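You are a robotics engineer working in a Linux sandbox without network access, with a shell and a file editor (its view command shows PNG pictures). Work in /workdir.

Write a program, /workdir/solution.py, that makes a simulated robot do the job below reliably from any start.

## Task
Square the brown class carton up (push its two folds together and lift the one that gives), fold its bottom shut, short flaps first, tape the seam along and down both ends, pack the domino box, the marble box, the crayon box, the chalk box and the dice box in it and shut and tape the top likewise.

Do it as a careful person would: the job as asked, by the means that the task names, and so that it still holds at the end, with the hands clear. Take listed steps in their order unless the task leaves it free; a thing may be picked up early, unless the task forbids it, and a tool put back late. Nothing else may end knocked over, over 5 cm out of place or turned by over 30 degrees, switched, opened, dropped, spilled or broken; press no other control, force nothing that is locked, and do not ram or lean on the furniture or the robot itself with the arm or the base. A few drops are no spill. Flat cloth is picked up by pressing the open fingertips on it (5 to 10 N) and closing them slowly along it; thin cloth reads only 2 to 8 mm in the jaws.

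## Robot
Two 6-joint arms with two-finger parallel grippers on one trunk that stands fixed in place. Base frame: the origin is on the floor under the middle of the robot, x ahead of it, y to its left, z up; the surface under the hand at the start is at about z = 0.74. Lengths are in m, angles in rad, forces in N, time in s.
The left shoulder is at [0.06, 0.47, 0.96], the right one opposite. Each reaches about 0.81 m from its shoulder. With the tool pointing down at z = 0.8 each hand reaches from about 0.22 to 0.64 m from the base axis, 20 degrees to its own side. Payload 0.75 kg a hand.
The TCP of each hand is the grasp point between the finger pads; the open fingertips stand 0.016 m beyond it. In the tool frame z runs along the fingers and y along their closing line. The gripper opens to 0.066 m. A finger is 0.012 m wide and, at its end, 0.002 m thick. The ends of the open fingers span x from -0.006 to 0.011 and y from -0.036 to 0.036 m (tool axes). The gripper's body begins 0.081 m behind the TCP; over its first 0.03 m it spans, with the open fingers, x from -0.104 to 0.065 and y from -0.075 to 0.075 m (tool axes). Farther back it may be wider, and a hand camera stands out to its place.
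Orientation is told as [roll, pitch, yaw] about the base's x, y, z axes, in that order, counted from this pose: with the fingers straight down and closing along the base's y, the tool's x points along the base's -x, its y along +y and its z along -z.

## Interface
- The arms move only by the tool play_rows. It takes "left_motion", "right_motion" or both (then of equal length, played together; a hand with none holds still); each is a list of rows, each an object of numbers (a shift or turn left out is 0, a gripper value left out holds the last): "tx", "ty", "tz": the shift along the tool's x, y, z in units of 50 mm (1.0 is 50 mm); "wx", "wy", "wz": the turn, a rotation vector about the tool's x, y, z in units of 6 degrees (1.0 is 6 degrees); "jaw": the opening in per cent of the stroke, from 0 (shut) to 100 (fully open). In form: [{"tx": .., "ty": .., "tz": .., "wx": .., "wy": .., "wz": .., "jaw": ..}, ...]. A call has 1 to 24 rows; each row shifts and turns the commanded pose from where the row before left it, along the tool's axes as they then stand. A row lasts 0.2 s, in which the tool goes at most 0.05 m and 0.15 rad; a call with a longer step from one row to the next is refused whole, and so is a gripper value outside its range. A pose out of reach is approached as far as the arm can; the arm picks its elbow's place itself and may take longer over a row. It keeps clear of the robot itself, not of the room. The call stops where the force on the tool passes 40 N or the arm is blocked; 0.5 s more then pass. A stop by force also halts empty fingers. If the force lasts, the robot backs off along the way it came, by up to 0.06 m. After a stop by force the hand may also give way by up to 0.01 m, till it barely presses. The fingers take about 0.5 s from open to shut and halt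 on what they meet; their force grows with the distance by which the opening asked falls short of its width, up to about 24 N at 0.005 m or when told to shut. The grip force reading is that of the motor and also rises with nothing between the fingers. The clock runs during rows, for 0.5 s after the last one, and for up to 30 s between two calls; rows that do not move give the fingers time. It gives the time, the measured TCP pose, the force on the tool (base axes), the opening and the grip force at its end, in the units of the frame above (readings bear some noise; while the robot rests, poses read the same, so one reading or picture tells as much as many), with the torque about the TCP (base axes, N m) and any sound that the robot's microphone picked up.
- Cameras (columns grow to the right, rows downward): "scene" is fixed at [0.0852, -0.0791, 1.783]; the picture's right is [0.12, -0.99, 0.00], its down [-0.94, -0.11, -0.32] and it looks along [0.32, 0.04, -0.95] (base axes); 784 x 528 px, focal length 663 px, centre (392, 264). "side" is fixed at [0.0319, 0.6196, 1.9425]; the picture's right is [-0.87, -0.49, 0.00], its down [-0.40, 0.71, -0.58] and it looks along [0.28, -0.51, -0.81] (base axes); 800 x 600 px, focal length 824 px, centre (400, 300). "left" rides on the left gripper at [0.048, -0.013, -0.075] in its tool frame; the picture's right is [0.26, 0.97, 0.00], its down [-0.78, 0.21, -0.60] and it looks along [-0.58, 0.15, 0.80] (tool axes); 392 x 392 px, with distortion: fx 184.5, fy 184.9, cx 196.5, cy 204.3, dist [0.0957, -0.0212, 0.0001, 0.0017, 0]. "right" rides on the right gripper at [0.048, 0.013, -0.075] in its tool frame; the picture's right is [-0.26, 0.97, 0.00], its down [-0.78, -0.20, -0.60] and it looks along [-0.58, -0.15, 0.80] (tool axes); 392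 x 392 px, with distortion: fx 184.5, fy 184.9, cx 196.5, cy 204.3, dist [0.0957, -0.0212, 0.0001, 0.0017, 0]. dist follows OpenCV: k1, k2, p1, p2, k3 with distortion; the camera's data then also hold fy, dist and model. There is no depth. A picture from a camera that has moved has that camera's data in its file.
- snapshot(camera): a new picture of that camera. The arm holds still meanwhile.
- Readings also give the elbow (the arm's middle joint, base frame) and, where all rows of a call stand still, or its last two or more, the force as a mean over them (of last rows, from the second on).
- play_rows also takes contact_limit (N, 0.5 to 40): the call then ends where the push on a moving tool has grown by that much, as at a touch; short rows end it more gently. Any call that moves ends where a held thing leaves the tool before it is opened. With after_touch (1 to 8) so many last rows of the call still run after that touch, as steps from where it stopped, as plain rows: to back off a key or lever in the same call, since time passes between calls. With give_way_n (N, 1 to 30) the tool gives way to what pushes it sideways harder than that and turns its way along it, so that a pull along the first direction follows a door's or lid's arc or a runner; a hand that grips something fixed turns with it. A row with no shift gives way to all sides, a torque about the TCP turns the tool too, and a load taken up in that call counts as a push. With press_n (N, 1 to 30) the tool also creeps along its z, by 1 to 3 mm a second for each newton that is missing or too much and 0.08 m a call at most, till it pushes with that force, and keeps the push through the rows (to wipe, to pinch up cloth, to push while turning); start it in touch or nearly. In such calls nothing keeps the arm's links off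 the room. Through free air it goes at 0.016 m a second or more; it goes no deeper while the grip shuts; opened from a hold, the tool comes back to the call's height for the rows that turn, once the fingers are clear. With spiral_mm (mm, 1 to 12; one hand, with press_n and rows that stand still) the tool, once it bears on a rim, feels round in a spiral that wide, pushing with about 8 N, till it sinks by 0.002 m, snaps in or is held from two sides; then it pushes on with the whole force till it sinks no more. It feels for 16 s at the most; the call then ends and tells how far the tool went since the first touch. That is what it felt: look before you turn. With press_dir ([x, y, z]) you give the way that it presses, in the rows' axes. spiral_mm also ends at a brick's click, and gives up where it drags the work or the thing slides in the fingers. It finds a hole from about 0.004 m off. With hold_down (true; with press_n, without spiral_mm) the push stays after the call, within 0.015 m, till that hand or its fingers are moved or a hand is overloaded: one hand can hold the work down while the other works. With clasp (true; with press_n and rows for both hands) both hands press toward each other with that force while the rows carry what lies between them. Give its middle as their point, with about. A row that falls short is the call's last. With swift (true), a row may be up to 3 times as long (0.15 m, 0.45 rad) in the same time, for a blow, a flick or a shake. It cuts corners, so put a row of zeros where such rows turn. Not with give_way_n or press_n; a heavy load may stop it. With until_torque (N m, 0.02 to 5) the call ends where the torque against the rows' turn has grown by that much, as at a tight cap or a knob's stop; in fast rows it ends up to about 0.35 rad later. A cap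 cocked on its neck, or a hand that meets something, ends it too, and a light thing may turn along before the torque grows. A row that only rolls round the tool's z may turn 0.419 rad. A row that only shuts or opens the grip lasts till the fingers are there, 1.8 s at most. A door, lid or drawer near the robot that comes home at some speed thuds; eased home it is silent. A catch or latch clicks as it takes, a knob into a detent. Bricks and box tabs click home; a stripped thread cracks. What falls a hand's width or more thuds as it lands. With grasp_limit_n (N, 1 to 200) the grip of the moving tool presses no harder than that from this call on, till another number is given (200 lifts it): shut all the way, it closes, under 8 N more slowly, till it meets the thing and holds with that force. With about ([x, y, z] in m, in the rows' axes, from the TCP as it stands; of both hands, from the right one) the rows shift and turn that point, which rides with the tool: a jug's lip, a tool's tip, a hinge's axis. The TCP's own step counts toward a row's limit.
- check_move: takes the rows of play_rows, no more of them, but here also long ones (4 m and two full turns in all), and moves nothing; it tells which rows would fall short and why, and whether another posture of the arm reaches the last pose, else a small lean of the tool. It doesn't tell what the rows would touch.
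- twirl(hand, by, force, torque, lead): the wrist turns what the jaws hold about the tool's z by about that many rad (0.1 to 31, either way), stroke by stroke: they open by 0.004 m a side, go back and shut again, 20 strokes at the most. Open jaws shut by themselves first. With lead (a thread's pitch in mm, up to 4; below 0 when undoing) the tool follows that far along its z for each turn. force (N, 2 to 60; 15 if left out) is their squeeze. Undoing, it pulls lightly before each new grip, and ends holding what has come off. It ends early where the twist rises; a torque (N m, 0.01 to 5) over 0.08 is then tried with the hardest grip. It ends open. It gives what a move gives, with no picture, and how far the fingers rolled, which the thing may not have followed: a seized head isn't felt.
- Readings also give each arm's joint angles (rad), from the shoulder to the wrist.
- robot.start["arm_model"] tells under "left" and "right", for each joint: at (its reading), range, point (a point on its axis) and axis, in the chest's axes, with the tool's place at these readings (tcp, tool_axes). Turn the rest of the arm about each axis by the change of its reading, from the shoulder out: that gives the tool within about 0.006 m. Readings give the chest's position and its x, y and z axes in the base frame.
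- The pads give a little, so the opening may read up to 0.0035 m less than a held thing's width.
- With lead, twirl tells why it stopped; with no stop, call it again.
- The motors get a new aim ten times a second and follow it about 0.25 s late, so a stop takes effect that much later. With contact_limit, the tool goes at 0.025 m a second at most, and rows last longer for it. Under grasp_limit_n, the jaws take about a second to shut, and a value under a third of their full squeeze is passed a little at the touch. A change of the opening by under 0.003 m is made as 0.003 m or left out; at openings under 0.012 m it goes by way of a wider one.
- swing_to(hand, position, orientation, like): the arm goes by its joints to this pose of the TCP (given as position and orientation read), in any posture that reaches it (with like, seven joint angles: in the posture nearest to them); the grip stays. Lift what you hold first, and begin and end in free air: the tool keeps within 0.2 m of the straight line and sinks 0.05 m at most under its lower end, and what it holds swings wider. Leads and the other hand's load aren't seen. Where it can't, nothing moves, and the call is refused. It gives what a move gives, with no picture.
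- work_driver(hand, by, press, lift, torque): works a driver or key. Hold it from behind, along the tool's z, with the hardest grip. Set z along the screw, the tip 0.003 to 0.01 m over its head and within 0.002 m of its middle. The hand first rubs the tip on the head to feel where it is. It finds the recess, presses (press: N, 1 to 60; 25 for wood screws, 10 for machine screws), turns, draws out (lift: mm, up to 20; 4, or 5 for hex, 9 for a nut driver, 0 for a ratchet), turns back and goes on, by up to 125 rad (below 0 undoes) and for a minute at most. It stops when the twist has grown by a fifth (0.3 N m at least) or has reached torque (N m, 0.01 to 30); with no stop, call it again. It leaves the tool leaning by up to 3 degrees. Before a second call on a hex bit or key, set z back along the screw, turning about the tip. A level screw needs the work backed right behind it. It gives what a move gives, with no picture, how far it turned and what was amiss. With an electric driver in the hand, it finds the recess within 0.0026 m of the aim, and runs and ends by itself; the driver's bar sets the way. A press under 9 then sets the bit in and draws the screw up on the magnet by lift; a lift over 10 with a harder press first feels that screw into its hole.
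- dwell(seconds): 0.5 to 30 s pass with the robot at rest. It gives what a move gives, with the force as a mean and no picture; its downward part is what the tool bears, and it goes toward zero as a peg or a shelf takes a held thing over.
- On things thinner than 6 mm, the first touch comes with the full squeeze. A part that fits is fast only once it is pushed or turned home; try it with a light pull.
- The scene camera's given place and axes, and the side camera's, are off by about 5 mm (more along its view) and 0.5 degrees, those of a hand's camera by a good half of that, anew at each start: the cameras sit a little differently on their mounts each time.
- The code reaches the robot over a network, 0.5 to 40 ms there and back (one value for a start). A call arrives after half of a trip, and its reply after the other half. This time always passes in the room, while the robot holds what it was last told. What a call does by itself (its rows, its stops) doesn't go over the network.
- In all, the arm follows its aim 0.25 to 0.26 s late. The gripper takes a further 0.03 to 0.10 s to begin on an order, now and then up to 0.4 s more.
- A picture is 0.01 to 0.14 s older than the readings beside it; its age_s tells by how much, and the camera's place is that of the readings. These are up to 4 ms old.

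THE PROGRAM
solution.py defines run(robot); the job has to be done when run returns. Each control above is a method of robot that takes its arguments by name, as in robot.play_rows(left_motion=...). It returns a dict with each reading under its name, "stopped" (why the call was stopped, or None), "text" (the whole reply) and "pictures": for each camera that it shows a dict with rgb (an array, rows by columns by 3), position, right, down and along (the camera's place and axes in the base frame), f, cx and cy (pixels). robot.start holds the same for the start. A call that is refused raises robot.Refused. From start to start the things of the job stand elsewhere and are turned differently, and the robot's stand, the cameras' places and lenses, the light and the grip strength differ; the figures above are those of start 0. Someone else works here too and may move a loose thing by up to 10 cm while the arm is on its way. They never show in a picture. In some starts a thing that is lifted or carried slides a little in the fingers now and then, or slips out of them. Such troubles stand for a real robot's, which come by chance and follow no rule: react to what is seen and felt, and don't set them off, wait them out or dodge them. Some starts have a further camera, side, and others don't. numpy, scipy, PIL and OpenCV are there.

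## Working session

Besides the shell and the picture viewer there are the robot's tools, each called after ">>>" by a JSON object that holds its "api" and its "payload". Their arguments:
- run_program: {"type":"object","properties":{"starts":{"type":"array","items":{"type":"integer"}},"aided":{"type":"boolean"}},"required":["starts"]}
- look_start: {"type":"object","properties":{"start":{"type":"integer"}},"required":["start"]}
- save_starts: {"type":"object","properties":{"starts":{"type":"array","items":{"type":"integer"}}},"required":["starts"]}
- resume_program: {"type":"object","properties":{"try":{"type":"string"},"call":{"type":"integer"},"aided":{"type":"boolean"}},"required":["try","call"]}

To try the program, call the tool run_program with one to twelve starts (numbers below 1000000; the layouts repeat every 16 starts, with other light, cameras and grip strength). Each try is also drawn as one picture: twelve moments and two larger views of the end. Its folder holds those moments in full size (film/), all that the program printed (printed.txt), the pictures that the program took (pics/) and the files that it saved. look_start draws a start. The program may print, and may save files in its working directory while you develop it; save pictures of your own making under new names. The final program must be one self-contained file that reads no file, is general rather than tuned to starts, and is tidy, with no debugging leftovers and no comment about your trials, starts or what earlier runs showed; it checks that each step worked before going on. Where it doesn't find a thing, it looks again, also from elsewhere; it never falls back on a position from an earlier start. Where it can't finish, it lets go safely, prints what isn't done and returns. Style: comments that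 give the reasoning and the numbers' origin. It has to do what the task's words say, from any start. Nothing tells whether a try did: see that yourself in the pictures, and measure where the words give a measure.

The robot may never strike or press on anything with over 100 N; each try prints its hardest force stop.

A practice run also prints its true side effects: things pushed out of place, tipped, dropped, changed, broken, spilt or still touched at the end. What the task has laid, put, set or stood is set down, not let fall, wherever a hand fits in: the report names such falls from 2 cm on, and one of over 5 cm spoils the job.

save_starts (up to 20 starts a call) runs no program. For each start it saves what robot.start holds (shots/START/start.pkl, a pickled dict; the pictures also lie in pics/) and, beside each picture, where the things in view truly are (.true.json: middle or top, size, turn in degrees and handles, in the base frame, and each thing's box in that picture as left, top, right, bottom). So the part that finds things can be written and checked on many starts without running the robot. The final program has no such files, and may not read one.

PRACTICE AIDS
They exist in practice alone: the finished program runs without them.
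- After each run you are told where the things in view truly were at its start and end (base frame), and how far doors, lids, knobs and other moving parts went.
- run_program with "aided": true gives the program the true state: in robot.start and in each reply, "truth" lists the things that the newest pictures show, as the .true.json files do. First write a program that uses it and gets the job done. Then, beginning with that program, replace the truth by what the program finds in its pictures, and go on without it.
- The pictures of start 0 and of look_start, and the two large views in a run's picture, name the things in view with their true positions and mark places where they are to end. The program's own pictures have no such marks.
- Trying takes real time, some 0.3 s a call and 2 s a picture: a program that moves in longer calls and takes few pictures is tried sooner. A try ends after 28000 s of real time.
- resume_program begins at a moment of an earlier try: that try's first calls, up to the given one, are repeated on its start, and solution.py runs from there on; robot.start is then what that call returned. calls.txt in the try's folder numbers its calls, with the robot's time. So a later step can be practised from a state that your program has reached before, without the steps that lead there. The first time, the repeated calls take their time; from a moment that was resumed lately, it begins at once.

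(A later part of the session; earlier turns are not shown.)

```bash
cd /workdir; cat src/40_job.py
```

```text
# ---------------------------------------------------------------- the job
class Job:
    def __init__(self, robot):
        self.arms = Arms(robot)
        self.eyes = Eyes(self.arms)
        self.things = dict(BOUNDS)      # what the hands and the carton have to keep clear of
        self.blank = self.carton = self.gun = None

    def clearance(self, points, but=()):
        return min(thing.distance(points) for name, thing in self.things.items() if name not in but)

    def hand_room(self, hand, poses, opening=STROKE):
        return min(reach(hand, poses), self.clearance(np.vstack([hand_points(pose, opening) for pose in poses]), ['beyond']))

    def park(self, *hands):
        self.arms.travel({hand: PARKED[hand] for hand in hands or HANDS}, dict.fromkeys(hands or HANDS, 100))

    @staticmethod
    def clear_of(hand, pose, by):
        """The pose backed off along the fingers by this much, or as far as the arm allows."""
        return next((backed(pose, by * part) for part in (1, 0.85, 0.7, 0.55, 0.4) if reach(hand, [backed(pose, by * part)]) > 0.004), pose)

    def arrive(self, goals, jaws, back=0.05, tolerance=0.003):
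        """Travel to well behind the goals, take out the arms' errors nearer to them, and go in along the fingers."""
        self.arms.travel({hand: self.clear_of(hand, pose, back + 0.06) for hand, pose in goals.items()}, jaws)
        for hand in goals:
            self.arms.correct(hand)
        self.arms.follow({hand: [self.clear_of(hand, pose, back)] for hand, pose in goals.items()}, step=0.025)
        self.arms.settle(*goals, rounds=2, tolerance=tolerance)
        self.arms.follow({hand: [pose] for hand, pose in goals.items()}, step=0.02)
        self.arms.settle(*goals, rounds=2, tolerance=tolerance)

    def withdraw(self, *hands, by=0.11):
        for hand in hands:
            self.arms.yield_up(hand)
        self.arms.follow({hand: [self.clear_of(hand, self.arms.aim[hand], by)] for hand in hands}, step=0.02)

    def unload(self, hand):
        """Lift a hand that presses on the carton straight up: on a slant it would drag the carton along."""
        self.arms.yield_up(hand)
        self.arms.shift(hand, 0.035 * Z, step=0.012)
        self.arms.settle(hand, rounds=1)

    def pinch(self, *hands):
        self.arms.grip(dict.fromkeys(hands, 0))
        for hand in hands:
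            if not 0.0012 < self.arms.width(hand) < 0.008:
                raise Snag(f'the {hand} hand has no flap in its fingers')

    def survey(self):
        self.park()
        self.eyes.calibrate()
        self.things.update(self.eyes.goods(self.eyes.blank()))
        self.gun = self.eyes.gun()
        self.things.update(self.gun.blocks())

    # -------------------------------------------------------- squaring up
    def stop_room(self, blank, ahead):
        return min(ROOM, self.hand_room('left', [stop_pose(blank, ahead, corner) for corner in (0, 50, 95)], 0))

    def stop_place(self, blank):
        return max((0, -0.015, 0.015), key=lambda ahead: self.stop_room(blank, ahead))

    def room_to_square(self, blank, floor=-1):
        def rooms():
            yield self.clearance(blank.footprint()) + 0.012
            yield self.hand_room('right', [lifter_pose(blank, 0), lifter_pose(blank, 97)])
            yield self.stop_room(blank, self.stop_place(blank))
            yield self.hand_room('right', [backed(self.tube_pinch(replace(blank, corner=45), 0, 25), 0.05)])
        return least_of(rooms(), floor)

    def make_room(self):
        """Slide the flat carton to where both folds can be reached and it can rise freely."""
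        blank = self.blank = self.eyes.blank()
        if self.room_to_square(blank) > 0.8 * ROOM:
            return
        grid = itertools.product(np.arange(0.38, 0.5, 0.015), np.arange(-0.26, 0.0, 0.01), range(-110, -69, 5))
        places = sorted((Blank(np.array([x, y, 0]), yaw) for x, y, yaw in grid),
                        key=lambda b: np.linalg.norm(b.footprint() - blank.footprint()))
        goal = roomiest(places, self.room_to_square, 'square the carton')
        self.note('slide', blank, goal, self.room_to_square(blank), self.room_to_square(goal))

        def presser(part):
            # The fingertips hold better on card than the card does on the table, so it follows them.
            at = Blank(blank.middle + part * (goal.middle - blank.middle), blank.yaw + part * (goal.yaw - blank.yaw))
            return {'right': tip_at(at.at(0.09, z=0.009), frame(lean(at.u, 5), -at.ahead))}

        self.arrive({'right': shifted(presser(0)['right'], 0.01 * Z)}, {'right': 100})
        self.arms.go('right', presser(0)['right'], step=0.006)
        self.arms.press('right', 12)
        self.arms.track(presser, np.linspace(0, 1, 7)[1:], pieces=3, free=Z)
        self.arms.settle('right', rounds=2, free=Z)
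        self.withdraw('right')
        self.park('right')
        self.blank = self.eyes.blank()

    def square(self):
        """The left hand stops one fold, the right hand pushes the other one toward it and lifts it as it gives."""
        arms, blank = self.arms, self.blank
        ahead = self.stop_place(blank)
        goals = {'left': stop_pose(blank, ahead), 'right': lifter_pose(blank, 0)}
        arms.travel({hand: shifted(pose, 0.09 * Z) for hand, pose in goals.items()}, {'left': 0, 'right': 100})
        arms.follow({hand: [shifted(pose, 0.02 * Z)] for hand, pose in goals.items()})
        arms.settle(*HANDS, rounds=2)
        arms.touch_down(*HANDS)
        self.note('down', arms.pose('left')[0], arms.force('left'), arms.pose('right')[0], arms.force('right'))
        # Fingertips that drag on the table would wedge there, so they travel just over it.
        arms.aim['right'] = shifted(goals['right'], Z * (arms.pose('right')[0][2] + 0.005 - goals['right'][0][2]))
        arms.go('right', arms.aim['right'])
        arms.settle('right', tolerance=0.002, rounds=3)
        slack = arms.force('right') @ blank.u
        for _ in range(16):
            arms.follow({'left': [arms.aim['left']], 'right': [shifted(arms.aim['right'], -0.007 * blank.u)]})
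            self.note('push', *[(arms.force(hand) @ blank.u, arms.force(hand)[2], arms.missing(hand) @ blank.u, arms.pose(hand)[0][2]) for hand in HANDS])
            if arms.force('right') @ blank.u - max(slack, 0) > 10:
                break
            arms.correct('right', free=blank.u)
            arms.correct('left', free=Z, gain=0.6)
        else:
            raise Snag('the folds were not felt between the hands')
        # The fingers rise with the fold, for it would bind if it had to slide on them, and ease off if the push grows.
        felt = {hand: arms.pose(hand)[0] - goals[hand][0] for hand in HANDS}
        radius = WIDTH + arms.missing('right') @ blank.u
        for corner in range(5, 101, 5):
            spoke = blank.u * cos(corner) + Z * sin(corner)
            poses = {'right': lifter_pose(blank, corner, radius)}
            if corner > 30:
                poses['left'] = stop_pose(blank, ahead, corner)
            arms.follow({hand: [shifted(pose, felt[hand])] for hand, pose in poses.items()}, step=0.01)
            for hand in poses:
                arms.correct(hand, free=spoke if hand == 'right' else None, gain=0.6)
            radius += np.clip(0.001 * (arms.force('right') @ spoke - 12), 0, 0.006)
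        # Opened past square and kept there, the creases hold it up against its own weight.
        arms.wait(20)
        self.check('held')
        for corner in range(90, 29, -10):
            arms.go('right', shifted(lifter_pose(blank, corner), felt['right'] - 0.025 * Z + 0.0004 * (90 - corner) * blank.u), step=0.012)
        arms.follow({'left': [backed(arms.aim['left'], 0.08)], 'right': [backed(arms.aim['right'], 0.1)]}, step=0.02)
        self.park()
        self.blank = self.eyes.tube(replace(blank, corner=45))
        if self.blank.corner < 30:
            raise Snag('the carton has not opened')

    @staticmethod
    def tube_pinch(tube, tilt, bend):
        """Fingers astride the uppermost bottom flap of the lying tube, straight above its centre of weight."""
        hinge = tube.at(WIDTH / 2 * cos(tube.corner), -WALL / 2, 0.002 + WIDTH * sin(tube.corner))
        up = Z * sin(bend) - tube.ahead * cos(bend)
        return hinge + up * (FLAP - 0.022), frame(-up * cos(tilt) - tube.u * sin(tilt), tube.u)

    def room_to_hold(self, carton, floor=-1):
        def rooms():
            yield self.clearance(carton.footprint()) + 0.005
            for hand, pose in haul_poses(carton).items():
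                yield reach(hand, [backed(pose, 0.05), pose])
        return least_of(rooms(), floor)

    def stand_up(self):
        """Take the tube by a bottom flap and stand it on its top flaps, so that the bottom is uppermost."""
        arms, tube = self.arms, self.blank
        along = -WIDTH / 2 * cos(tube.corner)

        def path(option):
            tilt, bend, carton = option
            start = self.tube_pinch(tube, tilt, bend)
            point, axes = pinch_pose(carton, 'far', along, tilt, 0)
            end = point, axes @ turn(Z, 180)
            poses = [start]
            for part in np.linspace(0, 1, 9):
                point, axes = between(start, end, part)
                # The tube's lowest edge swings through below the hand and has to stay over the table.
                hang = (1.7 * FLAP + WALL) * sin(90 * part) + WIDTH * sin(tube.corner) * cos(90 * part)
                poses.append((point + Z * max(0.025, TABLE + hang + 0.03 - point[2]), axes))
            return poses + [end]

        def room(option, floor):
            def rooms():
                yield self.clearance(option[2].footprint()) / 2.5       # it lands blind, give or take 4 cm
                poses = path(option)
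                yield self.hand_room('right', [backed(poses[0], 0.05)] + poses + [backed(poses[-1], 0.04)])
            return least_of(rooms(), floor)

        # Relieved of its own weight, the tube opens by some 10 degrees more.
        places = Carton(np.array([0.4, -0.22, 0]), -70, RIM_ON_FLAPS, tube.corner + 10).nearby(0.04, 10)
        option = roomiest(((tilt, bend, carton) for carton in places for bend in (20, 30) for tilt in (10, 20, 0, -15)),
                          room, 'stand the carton up')
        self.note('stand', option, room(option, -1))
        poses = path(option)
        # The flap is level when the fingers go round it. They bend it up, or their grip would press the tube flat.
        start = self.tube_pinch(tube, option[0], 0)[0], poses[0][1]
        arms.travel({'right': shifted(backed(start, 0.06), 0.09 * Z)}, {'right': 100})
        arms.go('right', backed(start, 0.06))
        arms.settle('right', rounds=2)
        arms.go('right', start, step=0.02)
        arms.go('right', shifted(poses[0], 0.004 * Z), step=0.012)
        arms.settle('right', rounds=2)
        self.pinch('right')
        self.check('pinched')
        arms.follow({'right': poses[1:-1]}, step=0.025)
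        arms.settle('right', rounds=2)
        self.check('hanging')
        arms.go('right', poses[-1], step=0.008)
        arms.settle('right', rounds=2, free=Z)
        self.leave(option[2], 'right')

    def leave(self, carton, *hands):
        """Let go of the carton, which should now be like this, and see how it is."""
        self.arms.let_go(dict.fromkeys(hands, 100))
        self.withdraw(*hands)
        self.park(*hands)
        self.carton = self.eyes.carton(carton)

    def take_hold(self, hands=HANDS):
        poses = haul_poses(self.carton)
        self.arrive({hand: poses[hand] for hand in hands}, dict.fromkeys(hands, 100), tolerance=0.005)
        self.pinch(*hands)

    def haul(self, goal, hands=HANDS, lift=0.0, pieces=2):
        """With the long flaps in hand, bring the carton to the goal's place, corner angle and flap angles."""
        start = self.carton

        def poses(part):
            carton = start.toward(goal, part)
            both = haul_poses(replace(carton, rim=carton.rim + lift * min(1, 4 * part, 4 - 4 * part)))
            return {hand: both[hand] for hand in hands}

        self.arms.track(poses, np.linspace(0, 1, 9)[1:], pieces, limit=0.025)
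        self.carton = goal

    def fetch(self):
        """Have the right hand drag the carton to where the left hand can take hold of it too."""
        for _ in range(3):
            if self.room_to_hold(self.carton) > 0.012:
                return
            places = replace(self.carton, middle=np.array([0.38, -0.16, 0]), yaw=-45).nearby(0.04)
            goal = roomiest(places, self.room_to_hold, 'hold the carton', enough=0.03)
            self.note('fetch', goal, self.room_to_hold(goal))
            self.take_hold(['right'])
            self.haul(goal, ['right'], pieces=3)
            self.arms.settle('right', rounds=2, limit=0.025)
            self.leave(goal, 'right')
        raise Snag('the carton is out of the left hand\'s reach')

    def spread_and_leave(self):
        """Bend the long flaps outward, out of the way; card keeps about half of a bend."""
        self.haul(replace(self.carton, flaps={**self.carton.flaps, 'near': -32, 'far': -32}))
        self.check('spread')
        self.haul(replace(self.carton, flaps={**self.carton.flaps, 'near': -13, 'far': -13}), pieces=1)
        self.arms.settle(*HANDS, rounds=2, limit=0.025)
        self.leave(self.carton, *HANDS)

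    def room_to_shut(self, carton, floor=-1):
        def rooms():
            yield self.clearance(carton.footprint()) + 0.008
            for pose in (folder_pose(carton, 58), straddle_pose(carton), anchor_pose(carton), anchor_pose(carton, 90, 0.052, -0.05),
                         end_pusher_pose(carton, 'left', 115)):
                yield reach('left', [pose])
            for pose in end_pusher_pose(carton, 'right', -15), span_pose(carton, 0.06):
                yield reach('right', [pose])
            for face, along in (END, -0.035), (TOP, 0.13):
                yield reach('right', [holding(gun_pose(carton, face.place(along, 0, 0.03), face.tilt))])
        return least_of(rooms(), floor)

    def bench(self, rim):
        """The place at which the carton is shut and taped: both hands and the gun have to reach it."""
        best = roomiest(Carton(np.array([0.375, -0.165, 0]), -42, rim).nearby(0.04, 10), self.room_to_shut, 'shut the carton', enough=0.03)
        self.note('bench', best, self.room_to_shut(best))
        return best

    def keep_at_bench(self, needed):
        """The light carton wanders as it is worked on, and is brought back when that leaves too little room."""
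        for _ in range(2):
            goal = replace(self.bench(self.carton.rim), corner=self.carton.corner, flaps=self.carton.flaps)
            self.note('room', self.room_to_shut(self.carton))
            if self.room_to_shut(self.carton) > min(needed, self.room_to_shut(goal) - 0.008):
                return
            self.fetch()
            self.take_hold()
            self.haul(goal, lift=0.01)
            self.arms.settle(*HANDS, rounds=2, free=Z, limit=0.025)
            self.leave(goal, *HANDS)

    def true_up(self):
        """The creases spring back to a slant. Pulled as far past square and kept there, they settle near square."""
        self.fetch()
        start = self.carton
        goal = roomiest(replace(start, corner=137).nearby(), lambda goal, floor: least_of(
            (self.room_to_hold(start.toward(goal, part), floor) for part in (1, 0.6)), floor), 'pull the carton square')
        self.note('shear', self.room_to_hold(start), goal, self.room_to_hold(goal))
        self.take_hold()
        self.haul(goal, pieces=3)
        self.arms.settle(*HANDS, rounds=1, limit=0.025)
        self.check('sheared')
        self.arms.wait(30)
        self.haul(replace(self.carton, corner=90))
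        self.haul(replace(self.bench(RIM_ON_FLAPS), flaps=self.carton.flaps), lift=0.012)
        self.spread_and_leave()

    # -------------------------------------------------------- shutting
    def fold_short_flaps(self):
        """Both at once, so that the two pushes cancel and the light carton stays where it is."""
        self.keep_at_bench(0.004)
        arms, carton = self.arms, self.carton

        def poses(angle):
            return {end: end_pusher_pose(carton, end, angle) for end in ENDS}

        self.arrive(poses(min(carton.flaps[end] for end in ENDS) - 15), dict.fromkeys(HANDS, 50))
        arms.track(poses, range(-5, 116, 10), pieces=5)
        arms.settle(*HANDS, rounds=2)
        self.check('short in')
        arms.wait(30)
        arms.track(poses, (100, 80, 60, 45))
        self.withdraw(*HANDS)
        self.park()
        self.carton = self.eyes.carton(replace(carton, flaps={**carton.flaps, 'left': 68, 'right': 68}))

    def fold_far_flap(self):
        """A long flap jams on short flaps that have sprung up, so the right hand holds those down until the far flap
        is over them. That flap is first creased in the left hand's grip, since a push would only shove the carton along."""
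        self.keep_at_bench(0.018)
        arms, carton = self.arms, self.carton
        self.arrive({'right': span_pose(carton, 0.05)}, {'right': 100}, back=0.03)
        arms.go('right', span_pose(carton, -0.008), step=0.012)
        arms.settle('right', rounds=2)
        self.arrive({'left': folder_pose(carton, carton.flaps['far'])}, {'left': 100})
        self.pinch('left')
        self.check('span')

        def folder(angle):
            return {'left': folder_pose(carton, angle)}

        def pusher(angle):
            return {'left': anchor_pose(carton, angle, 0.052, -0.05)}

        arms.track(folder, np.linspace(carton.flaps['far'], 58, 10)[1:], pieces=3, limit=0.025)
        self.check('far in')
        arms.wait(4)
        arms.track(folder, (48, 38), limit=0.025)
        arms.let_go({'left': 70})
        self.withdraw('left', by=0.07)
        self.arrive(pusher(15), {'left': 0}, back=0.02)
        self.check('far rest')
        arms.track(pusher, range(22, 60, 6), pieces=2)
        self.withdraw('right', by=0.12)
        arms.track(pusher, (70, 80, 90), pieces=2, free=Z)
        arms.press('left', 13)
        arms.settle('left', rounds=2, free=Z)
        self.park('right')
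        self.carton = self.eyes.carton(replace(carton, flaps={**carton.flaps, 'left': 90, 'right': 90, 'far': 90}))

    def fold_near_flap(self):
        """The left hand holds the carton down meanwhile, and then takes over both flaps."""
        arms, carton = self.arms, self.carton

        def pusher(angle):
            return {'right': side_pusher_pose(carton, angle)}

        first = carton.flaps['near'] - 15
        self.arrive(pusher(first), {'right': 100})
        arms.track(pusher, np.linspace(first, 68, 10)[1:], pieces=4)
        self.check('near in')
        arms.track(pusher, (78, 88), pieces=2, free=Z)
        arms.press('right', 7)
        self.unload('left')
        self.check('flat')
        self.straddle()
        self.withdraw('right', by=0.1)
        self.park('right')
        self.carton = self.eyes.carton(replace(carton, flaps=dict.fromkeys(carton.flaps, 90.0)))

    def straddle(self):
        pose = straddle_pose(self.carton)
        self.arrive({'left': shifted(pose, 0.015 * Z)}, {'left': 100}, back=0.02)
        self.arms.go('left', pose, step=0.006)
        self.arms.press('left', 13)
        self.arms.settle('left', rounds=2, free=Z)

    # -------------------------------------------------------- taping
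    def way_to_gun(self):
        """Poses from high above the gun down to its handle. If the gun points straight away from the shoulder, the
        wrist would be stretched out and rolled to its stop: the hand then comes in on a curve and grips a little askew."""
        def path(option):
            skew, side = option
            keys = [shifted(holding(replace(self.gun, yaw=self.gun.yaw + side * (skew + swing)).pose()), height * Z)
                    for swing, height in ((35, 0.26), (25, 0.11), (0, 0.04), (0, 0))]
            return [between(a, b, part) for a, b in zip(keys, keys[1:-1]) for part in np.arange(4) / 4] + keys[-2:]

        return path(roomiest(itertools.product((0, 4, 8, 12), (-1, 1)), lambda option, floor: reach('right', path(option)),
                             'take the gun', enough=0.015))

    def take_gun(self):
        arms, path = self.arms, self.way_to_gun()
        arms.travel({'right': path[0]}, {'right': 90})
        arms.follow({'right': path[1:-2]})
        arms.correct('right')
        arms.go('right', path[-2])
        arms.settle('right')
        arms.go('right', path[-1], step=0.015)
        arms.settle('right', rounds=1)
        arms.grip({'right': 0})
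        if not 0.017 < arms.width('right') < 0.028:
            raise Snag('the handle of the gun is not in the fingers')
        arms.follow({'right': path[-2::-1]}, step=0.025)

    def put_gun_back(self):
        arms, path = self.arms, self.way_to_gun()
        arms.travel({'right': path[0]}, step=0.035)
        arms.follow({'right': path[1:-3]})
        arms.correct('right')
        arms.follow({'right': path[-3:-1]})
        arms.settle('right', rounds=3)
        arms.go('right', shifted(path[-1], -0.004 * Z), step=0.01)
        arms.let_go({'right': 90})
        arms.follow({'right': path[-2::-1]})

    def tape_half(self):
        """From the middle along the seam and down the right end, while the left hand holds the carton and its flaps."""
        self.take_gun()
        taper = Taper(self.arms, self.carton)
        taper.find_seam(0.02)
        taper.draw(-0.015)
        taper.fly((0.165, 0.03, 72), (0.165, -0.02, 88))
        taper.end()
        taper.fly((0.155, 0.015, 85), (0.135, 0.05, 72), (0.1, 0.1, 66))
        self.put_gun_back()
        self.unload('left')
        self.withdraw('left', by=0.08)
        self.park()
        self.carton = self.eyes.carton(self.carton)

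    def tape_other_half(self):
        """The gun would twist in the fingers if it pushed on the left end, so the carton is turned half round instead."""
        goal = self.bench(self.carton.rim)
        self.slide(replace(goal, yaw=goal.yaw + 180, flaps=self.carton.flaps), lambda carton: self.room_to_shut(half_turned(carton)) > 0.012)
        self.carton = half_turned(self.carton)
        self.straddle()
        self.tape_half()

    # -------------------------------------------------------- carrying between the hands
    def plan_clasps(self, path, edge, options):
        """The best holds for the left hand on this edge and the right hand on the opposite one, and the room they leave."""
        def room(clasp):
            ends = [backed(clasp.pose(box, -ROOM), 0.03) for box in (path[0], path[-1])]
            return self.hand_room(clasp.hand, [ends[0]] + [clasp.pose(box, 0) for box in path] + [ends[1]])

        clasps = [roomiest((Clasp(hand, edge * (sign, sign, 1), *option) for option in options), lambda clasp, floor: room(clasp),
                           'clasp the carton', least=-np.inf) for hand, sign in zip(HANDS, (1, -1))]
        return min(map(room, clasps)), clasps

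    def carry(self, path, clasps, give, outcome):
        """Clasp the carton so that each soft arm gives way by `give` (about 2 mm a newton), and take it through these poses."""
        arms = self.arms

        def poses(box, squeeze):
            return {clasp.hand: clasp.pose(box, squeeze) for clasp in clasps}

        def move(box, squeeze, step):
            arms.follow({hand: [pose] for hand, pose in poses(box, squeeze).items()}, step=step)
            for clasp in clasps:
                arms.correct(clasp.hand, free=box[1] @ clasp.out, gain=0.6, limit=0.035)
            lack = give + np.mean([arms.missing(clasp.hand) @ box[1] @ clasp.out for clasp in clasps])
            self.note('   carry', squeeze, lack, *[arms.force(hand) @ box[1] @ clasps[0].out for hand in HANDS], *[arms.missing(hand) for hand in HANDS])
            return lack

        self.arrive(poses(path[0], -ROOM), dict.fromkeys(HANDS, 100), 0.03, 0.005)
        squeeze = -0.008
        while (lack := move(path[0], squeeze, 0.008)) > 0.002:
            squeeze += min(lack, 0.01)
            if squeeze > give + 0.025:
                raise Snag('the carton is not felt between the hands')
        self.check('clasped')
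        for box in path[1:]:
            squeeze = min(squeeze + 0.5 * move(box, squeeze, 0.016), give + 0.025)
        self.check('carried')
        move(path[-1], squeeze - give, 0.008)
        arms.follow({hand: [pose] for hand, pose in poses(path[-1], -ROOM).items()}, step=0.008)
        self.withdraw(*HANDS)
        self.park()
        self.carton = self.eyes.carton(outcome)

    def slide(self, goal, good_enough):
        """Slide the shut carton to the goal, in as few strokes as the left arm's reach allows."""
        holds = list(itertools.product((62, 70, 78), (-1, 1), (20, 0)))

        def strokes():
            rest = goal.yaw - self.carton.yaw
            for count in range(1 + int(abs(rest) / 115), 6):
                for aside, bulge in (0, 0), (0, -0.02), (-0.02, -0.02), (0.02, 0), (-0.03, -0.04):
                    stage = replace(goal, yaw=self.carton.yaw + rest / count, middle=goal.middle + aside * Y * (count > 1))
                    cartons = [self.carton.toward(stage, part) for part in np.linspace(0, 1, 7)]
                    for carton in cartons[1:-1]:
                        carton.middle = carton.middle + bulge * Y
                    free = self.clearance(np.vstack([carton.footprint() for carton in cartons[1:]])) + 0.005
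                    if free > 0:
                        path = [carton.pose() for carton in cartons]
                        room, clasps = self.plan_clasps(path, cartons[3].edge_toward(way(115), 0.012), holds)
                        yield min(room, free), path, clasps, stage

        for _ in range(6):
            if abs(goal.yaw - self.carton.yaw) < 25 and good_enough(self.carton):
                return
            room, path, clasps, stage = roomiest(strokes(), lambda stroke, floor: stroke[0], 'turn the carton', enough=0.01, least=-0.005)
            self.note('stroke', room, *clasps, stage)
            self.carry(path, clasps, 0.007, stage)
        raise Snag('the carton does not turn')

    def turn_over(self):
        """The carton is lifted clear of everything, rolled over about the diagonal between the hands and set down."""
        def plan(start):
            edge = start.edge_toward(Y, -0.02)      # near the open side, which is to be the top
            diagonal = start.yaw + bearing(edge)
            aloft = Carton(np.array([0.39, -0.08, 0]), start.yaw + near_angle(95 - diagonal, 0), TABLE + 0.3).pose()
            down = replace(start, yaw=2 * diagonal - start.yaw, rim=RIM_ON_BOTTOM, flaps=dict.fromkeys(start.flaps, 0.0))
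            landed = down.pose()[0], start.pose()[1] @ turn(level(edge), 180)
            rolls = [(aloft[0], aloft[1] @ turn(level(edge), -roll)) for roll in range(0, 181, 20)]
            raised = shifted(start.pose(), 0.04 * Z)
            path = [start.pose(), shifted(start.pose(), 0.015 * Z), raised, between(raised, rolls[0], 0.5), *rolls]
            path += [between(rolls[-1], shifted(landed, 0.1 * Z), 0.5)] + [shifted(landed, height * Z) for height in (0.07, 0.02, 0, -0.012)]
            return *self.plan_clasps(path, edge, [(35, 1)]), path, replace(down, yaw=near_angle(down.yaw, -45, 180))

        places = replace(self.carton, middle=np.array([0.385, -0.165, 0]), yaw=near_angle(-120, self.carton.yaw, 180)).nearby(0.02, 5)
        goal = roomiest(places, lambda carton, floor: min(plan(carton)[0], self.clearance(carton.footprint())), 'turn the carton over', 0.02)
        self.slide(goal, lambda carton: plan(carton)[0] > 0.008)
        room, clasps, path, down = plan(self.carton)
        self.note('over', room)
        self.carry(path, clasps, 0.013, down)

    def steps(self):
        return [self.survey, self.make_room, self.square, self.stand_up, self.true_up, self.fold_short_flaps, self.fold_far_flap, self.fold_near_flap,
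                self.tape_half, self.tape_other_half, self.turn_over]
```

```bash
cd /workdir; cat src/20_things.py src/30_poses.py
```

```text
# ---------------------------------------------------------------- the things of the job
# The carton, between the middles of its walls; its flaps are a little shorter than half its width.
LENGTH, WIDTH, WALL, FLAP = 0.243, 0.174, 0.101, 0.083
RIM_ON_FLAPS = TABLE + FLAP + WALL + 0.003     # height of the upper hinges while it stands on its lower flaps
RIM_ON_BOTTOM = TABLE + WALL + 0.005           # and while it stands on its shut bottom
FLOOR = TABLE + 0.009                         # the shut bottom is two layers of card
ENDS, SIDES = ('left', 'right'), ('near', 'far')
# What shows of it as it lies flat (the short flaps, the long flaps, the walls): from and to along it, half depth, height at left.
FLAT_FACES = (-0.118, 0.051, 0.135, 0.008), (0.051, 0.289, 0.1375, 0.014), (-0.1215, 0.293, 0.05, 0.009)
BOXES = {'domino': (0.115, 0.05, 0.036), 'marble': (0.075, 0.054, 0.038), 'crayon': (0.095, 0.055, 0.028),
         'chalk': (0.088, 0.052, 0.026), 'dice': (0.07, 0.044, 0.032)}
BOARD = (0.24, 0.26, 0.009)


@dataclass
class Block:
    """Something that stands on the table; `top` is the middle of its top face."""
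    top: np.ndarray
    yaw: float
    length: float
    width: float
    height: float = 0.0

    def shape(self):
        return [cuboid(self.top - Z * self.height / 2, self.yaw, (self.length, self.width, self.height))]

    def distance(self, points):
        local = (points - self.top) @ turn(Z, self.yaw)
        out = np.column_stack([np.abs(local[:, :2]) - (self.length / 2, self.width / 2), local[:, 2]])
        return (np.linalg.norm(np.maximum(out, 0), axis=1) + np.minimum(out.max(axis=1), 0)).min()


# The work stays between the deck that the arms stand on and the distance at which they no longer reach the table.
BOUNDS = {'deck': Block(np.array([0.0, 0.0, 0.835]), 0, 0.4, 2), 'beyond': Block(np.array([0.84, 0.0, 1.1]), 0, 0.4, 2)}


def outline(corners, count=10):
    """Points along the edges of a polygon."""
    corners = np.asarray(corners)
    return np.concatenate(np.linspace(corners, np.roll(corners, 1, axis=0), count, endpoint=False))


@dataclass
class Blank:
    """The carton as it lies: flat, or opened to a tube by `corner`. `middle` is the middle of the long wall on
    the table, u runs along that wall to the right fold, and `ahead` from the bottom flaps to the top flaps."""
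    middle: np.ndarray
    yaw: float
    corner: float = 0.0

    @property
    def u(self):
        return way(self.yaw)

    @property
    def ahead(self):
        return way(self.yaw + 90)

    def at(self, u, ahead=0.0, z=0.0):
        return self.middle + u * self.u + ahead * self.ahead + Z * (TABLE + z)

    def footprint(self):
        left, right, deep = -LENGTH / 2, LENGTH / 2 + WIDTH, WALL / 2 + FLAP
        return outline([self.at(left, -deep), self.at(right, -deep), self.at(right, deep), self.at(left, deep)], 16)

    def shape(self):
        return [np.array([self.at(left, -deep, low), self.at(left, deep, low), self.at(right, deep, 0.014), self.at(right, -deep, 0.014)])
                for left, right, deep, low in FLAT_FACES]


@dataclass
class Carton:
    """The carton as it stands. u runs from its left end to its right end, n from its near side to its far side.
    `flaps` holds how far each upper flap leans in from upright."""
    middle: np.ndarray
    yaw: float
    rim: float
    corner: float = 90.0
    flaps: dict = field(default_factory=lambda: dict.fromkeys(ENDS + SIDES, 0.0))

    @property
    def u(self):
        return way(self.yaw)

    @property
    def n(self):
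        return way(self.yaw + 90)

    def at(self, u, n=0.0, z=0.0):
        return self.middle + u * self.u + n * self.n + Z * (self.rim + z)

    def hinge(self, wall):
        """The middle of a flap's hinge, the way out of the carton there and the hinge's direction."""
        across, sign = way(self.yaw + self.corner), 1 if wall in ('right', 'far') else -1
        if wall in ENDS:      # the short flaps hang a card's thickness lower, to go under the long ones
            return self.at(sign * LENGTH / 2, z=-0.004), sign * np.cross(across, Z), across
        return self.at(0) + sign * WIDTH / 2 * across, sign * self.n, self.u

    def on_flap(self, wall, angle, radius, along=0.0, off=0.0):
        """A point of a flap bent in by `angle`, lifted off its outer face by `off`."""
        hinge, out, axis = self.hinge(wall)
        return hinge + along * axis + radius * (Z * cos(angle) - out * sin(angle)) + off * (out * cos(angle) + Z * sin(angle))

    def corners(self):
        across = WIDTH / 2 * way(self.yaw + self.corner)
        return np.array([self.at(u * LENGTH / 2) + n * across for u, n in ((-1, -1), (1, -1), (1, 1), (-1, 1))])

    def pose(self):
        return self.at(0, z=-WALL / 2), turn(Z, self.yaw)

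    def edge_toward(self, direction, height):
        """The upright edge that lies most nearly this way, in the axes of the pose."""
        local = direction @ turn(Z, self.yaw)
        return np.array([np.copysign(LENGTH / 2, local[0]), np.copysign(WIDTH / 2, local[1]), height])

    def footprint(self):
        return outline(self.corners() + Z * (TABLE - self.rim))

    def toward(self, goal, part):
        def mix(a, b):
            return a + part * (b - a)
        return Carton(mix(self.middle, goal.middle), mix(self.yaw, goal.yaw), mix(self.rim, goal.rim),
                      mix(self.corner, goal.corner), {wall: mix(self.flaps[wall], goal.flaps[wall]) for wall in goal.flaps})

    def nearby(self, reach=0.06, swing=20):
        """This carton at places around its own, the nearest first."""
        shifts, turns = np.arange(-reach, reach + 0.001, 0.01), np.arange(-swing, swing + 1, 5)
        grid = sorted(itertools.product(shifts, shifts, turns), key=lambda g: np.hypot(g[0], g[1]) + abs(g[2]) / 500)
        return (replace(self, middle=self.middle + (x, y, 0), yaw=self.yaw + yaw) for x, y, yaw in grid)


def half_turned(carton):
    """The same shut carton with its ends' names swapped."""
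    return replace(carton, yaw=carton.yaw - 180)


# The tape gun in its own axes (along the handle to the head, to the reel's side, across), from its roller's middle.
GUN_HANDLE, GUN_REEL = np.array([-0.235, 0.034, 0.0]), np.array([-0.106, 0.058, 0.0])
GUN_THICK, REEL_RADIUS, ROLLER_RADIUS = 0.058, 0.053, 0.013
# The hand takes the handle close behind the reel, leaning back so that its body clears the reel.
GUN_GRIP, GUN_GRIP_AXES = GUN_HANDLE + (0.038, 0.0, -0.01), frame(lean(-X, 46), X)


@dataclass
class Gun:
    """The tape gun as it lies on its side."""
    handle: np.ndarray
    yaw: float

    def pose(self):
        return self.handle - turn(Z, self.yaw) @ GUN_HANDLE, turn(Z, self.yaw)

    def shape(self):
        """Its blue parts: the handle and the reel's hub."""
        roller, axes = self.pose()
        hub = roller + axes @ GUN_REEL + Z * 0.027
        return [cuboid(self.handle + 0.005 * axes[:, 0], self.yaw, (0.13, 0.022, 0.028)), hub + 0.037 * CIRCLE]

    def blocks(self):
        roller, axes = self.pose()
        top = Z * GUN_THICK / 2
        return {'gun': Block(roller + axes @ (-0.145, 0.02, 0) + top, self.yaw, 0.31, 0.05),
                'reel': Block(roller + axes @ GUN_REEL + top, self.yaw, 1.8 * REEL_RADIUS, 2 * REEL_RADIUS)}


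def holding(gun_pose):
    """The pose of the hand that holds the gun in this pose."""
    return gun_pose[0] + gun_pose[1] @ GUN_GRIP, gun_pose[1] @ GUN_GRIP_AXES


def held(hand_pose):
    """The pose of the gun that the hand holds in this pose."""
    axes = hand_pose[1] @ GUN_GRIP_AXES.T
    return hand_pose[0] - axes @ GUN_GRIP, axes


# ---------------------------------------------------------------- where the hands go
PARKED = {'left': (np.array([0.22, 0.55, 1.12]), TOOL_DOWN), 'right': (np.array([0.22, -0.62, 1.12]), TOOL_DOWN)}
ROOM = 0.025         # room that is enough, in reach and around things: more than the arms' and cameras' errors
FINGER = STROKE / 2


def roomiest(options, room, what, enough=ROOM, least=0.0):
    """The first option that leaves enough room, or else the one that leaves most."""
    best, most = None, least
    for option in options:
        found = room(option, most)
        if found >= enough:
            return option
        if found > most:
            best, most = option, found
    if best is None:
        raise Snag(f'there is no room to {what}')
    return best


def least_of(rooms, floor):
    """The least of some rooms, which are worked out only while the result can still beat `floor`."""
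    least = np.inf
    for room in rooms:
        least = min(least, room)
        if least <= floor:
            break
    return least


def stop_pose(blank, ahead, corner=0):
    """Shut fingers on the table at the left fold. As the wall there rises they climb it and lean back, so that
    the hand clears both the wall and the goods behind it."""
    climb = np.clip((corner - 30) / 35, 0, 1)
    z = 0.055 * climb
    point = blank.at(-LENGTH / 2 - 0.012 + z * cos(corner) / sin(max(corner, 30)), ahead, z)
    return tip_at(point, frame(lean(-blank.u, 20 + 28 * climb), -blank.ahead))


def lifter_pose(blank, corner, radius=WIDTH):
    """Open fingers side by side at the right fold, which rises on an arc as the carton opens to `corner`."""
    point = blank.at(LENGTH / 2 + radius * cos(corner) + 0.018, z=radius * sin(corner))
    return tip_at(point, frame(lean(blank.u, 15), blank.u))


def pinch_pose(carton, side, along, tilt, angle):
    """Fingers astride a long flap that stands at `angle`, the hand tilted in its plane toward the right end."""
    point = carton.on_flap(side, angle, FLAP - 0.02, along)
    up = unit(point - carton.on_flap(side, angle, 0, along))
    return point, frame(-up * cos(tilt) - carton.u * sin(tilt), -carton.u)


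def haul_poses(carton):
    """Each hand holds a long flap at the corner that is nearest to its own shoulder."""
    return {'left': pinch_pose(carton, 'far', -0.09, -40, carton.flaps['far']),
            'right': pinch_pose(carton, 'near', 0.085, 5, carton.flaps['near'])}


def end_pusher_pose(carton, end, angle):
    """The fingertips of the hand of that end behind its short flap."""
    body = lean(-carton.u, 40) if end == 'left' else lean(carton.u, 5)
    return tip_at(carton.on_flap(end, angle, 0.062, off=0.007), frame(body, -carton.u))


def span_pose(carton, z):
    """Open fingers that hold both short flaps down, leaning out of the way of the far flap and the left hand."""
    axes = frame(-Z - 0.4 * carton.u + 0.27 * carton.n, -carton.n)
    return tip_at(carton.at(-0.052, -0.005, z), axes, FINGER * np.sign(axes[:, 1] @ -carton.u))


def folder_pose(carton, angle):
    """The left hand's hold on the far flap, tilted so far that the hand passes the left end as it folds the flap."""
    return pinch_pose(carton, 'far', -0.095, -62, angle)


def side_pusher_pose(carton, angle):
    """One open finger behind the near flap; the other passes over it and comes down on the far flap."""
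    axes = turn(carton.u, 25 * np.clip(1 - angle / 85, 0, 1)) @ frame(lean(carton.u, 10), -carton.u)
    # While the flap is upright the push is level and tends to shove the carton, so it acts near the free edge.
    radius = np.interp(angle, (0, 35, 85), (0.066, 0.074, WIDTH / 2 - FINGER + 0.002))
    return tip_at(carton.on_flap('near', angle, radius, 0.015, 0.004), axes, FINGER * np.sign(axes[:, 1] @ -carton.n))


def straddle_pose(carton):
    """One finger on each long flap, with the seam between them, at the left end and leaning away from the gun."""
    return tip_at(carton.at(-0.09, z=0.001), frame(lean(-carton.u, 45), -carton.u))


def anchor_pose(carton, angle=90, radius=0.025, along=-0.025):
    """Shut fingers on the far flap, leaning away from the seam so that the other hand or the gun passes."""
    out = unit(carton.n - 0.7 * carton.u)
    return tip_at(carton.on_flap('far', angle, radius, along, 0.001), frame(lean(out, 48), carton.n))


def box_grip(box, toward, pitch, camera, tilt=0):
    """Fingers across a box, their tips 19 mm under its top. The hand leans by `pitch` toward one end (1 or -1),
    which leaves the box level, and by `tilt` to the side. `camera` is 1 with the camera toward that end, or else -1."""
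    along = toward * way(box.yaw)
    return tip_at(box.top - 0.019 * Z, turn(along, tilt) @ frame(lean(along, pitch), camera * along))


# Toward which end and which side of the carton each box goes. Boxes of like height lie side by side, so that the
# finger between them clears the first one's edge. There is no room left on the floor for the dice box.
SLOTS = {'domino': (-1, -1), 'marble': (-1, 1), 'crayon': (1, 1), 'chalk': (1, -1), 'dice': (1, 1)}
PACKING_PITCH = 16      # the hand leans away from the carton's end by this, for its camera to pass the short flap


def slot(carton, name):
    """A box in its place in the carton: 12 mm from the end wall, or on the crayon box."""
    (end, side), (length, width, height) = SLOTS[name], BOXES[name]
    u, n, floor = LENGTH / 2 - 0.014 - length / 2, 0.018 + width / 2, FLOOR
    if name == 'dice':
        u, n, floor = 0.052, 0.018 + BOXES['crayon'][1] / 2, FLOOR + BOXES['crayon'][2]
    return Block(carton.at(end * u, side * n, floor + height - carton.rim), carton.yaw, length, width, height)


def stowing(carton, name):
    """The hand's way from above the flaps to a box's place. Its fingers widen to 0.15 m, so that it can be upright only
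    in the middle of the carton: as it sinks and moves out to the wall, it rolls about the box's inner lower edge."""
    (end, side), box = SLOTS[name], slot(carton, name)
    point, axes = box_grip(box, -end, PACKING_PITCH, -1)
    edge, poses = box.top - box.height * Z - side * box.width / 2 * carton.n, []
    for height, tilt, inward in (0.215, 2, 1), (0.11, 4, 0.8), (0.07, 12, 0.4), (0.045, 18, 0.12), (0, 21, 0):
        roll = turn(carton.u, side * tilt * (0.75 if name == 'dice' else 1))
        away = inward * (0.3 * level(carton.middle - box.top) + 0.7 * (carton.middle - box.top) @ carton.n * carton.n)
        poses.append((edge + roll @ (point - edge) + away + Z * max(0, FLOOR + height - edge[2], 0.4 * height), roll @ axes))
    return poses


@dataclass
class Clasp:
    """Open fingers round an upright edge of the carton, which centres itself between them; on a flat wall they would
    slip. `edge` is the place held, in the carton's own axes. The hand's body stands up from the level by `pitch`, with
    the camera above (1) or below (-1), and turns toward its own shoulder by up to `give`."""
    hand: str
    edge: np.ndarray
    pitch: float
    camera: int
    give: float = 0.0

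    @property
    def out(self):
        return unit(level(self.edge))

    def pose(self, box, squeeze):
        middle, axes = box
        split = unit(np.sign(level(self.edge)))
        skew = np.clip(0.4 * near_angle(bearing(SHOULDER[self.hand] - middle - axes @ self.edge) - bearing(axes @ split), 0), -self.give, self.give)
        out = turn(Z, skew) @ split
        # As the carton rolls over, the pitch goes through zero, so that the hand's body is the upper part again.
        side, pitch = turn(out, -skew) @ Z, self.pitch * axes[2, 2]
        # The fingertips span a right angle, so their middle is half the opening from the edge (less their own width).
        tips = self.edge - turn(Z, -skew) @ split * (FINGER - 0.006) - self.out * squeeze
        point, tool = tip_at(tips, frame(-out * cos(pitch) - side * sin(pitch), self.camera * side))
        return middle + axes @ point, axes @ tool


def gun_pose(carton, place, tilt):
    """The gun upright with its roller at place = (u, n, z), the handle raised by `tilt` from the left end."""
    along = carton.u * cos(tilt) - Z * sin(tilt)
    return carton.at(*place), np.column_stack([along, np.cross(-carton.n, along), -carton.n])
```

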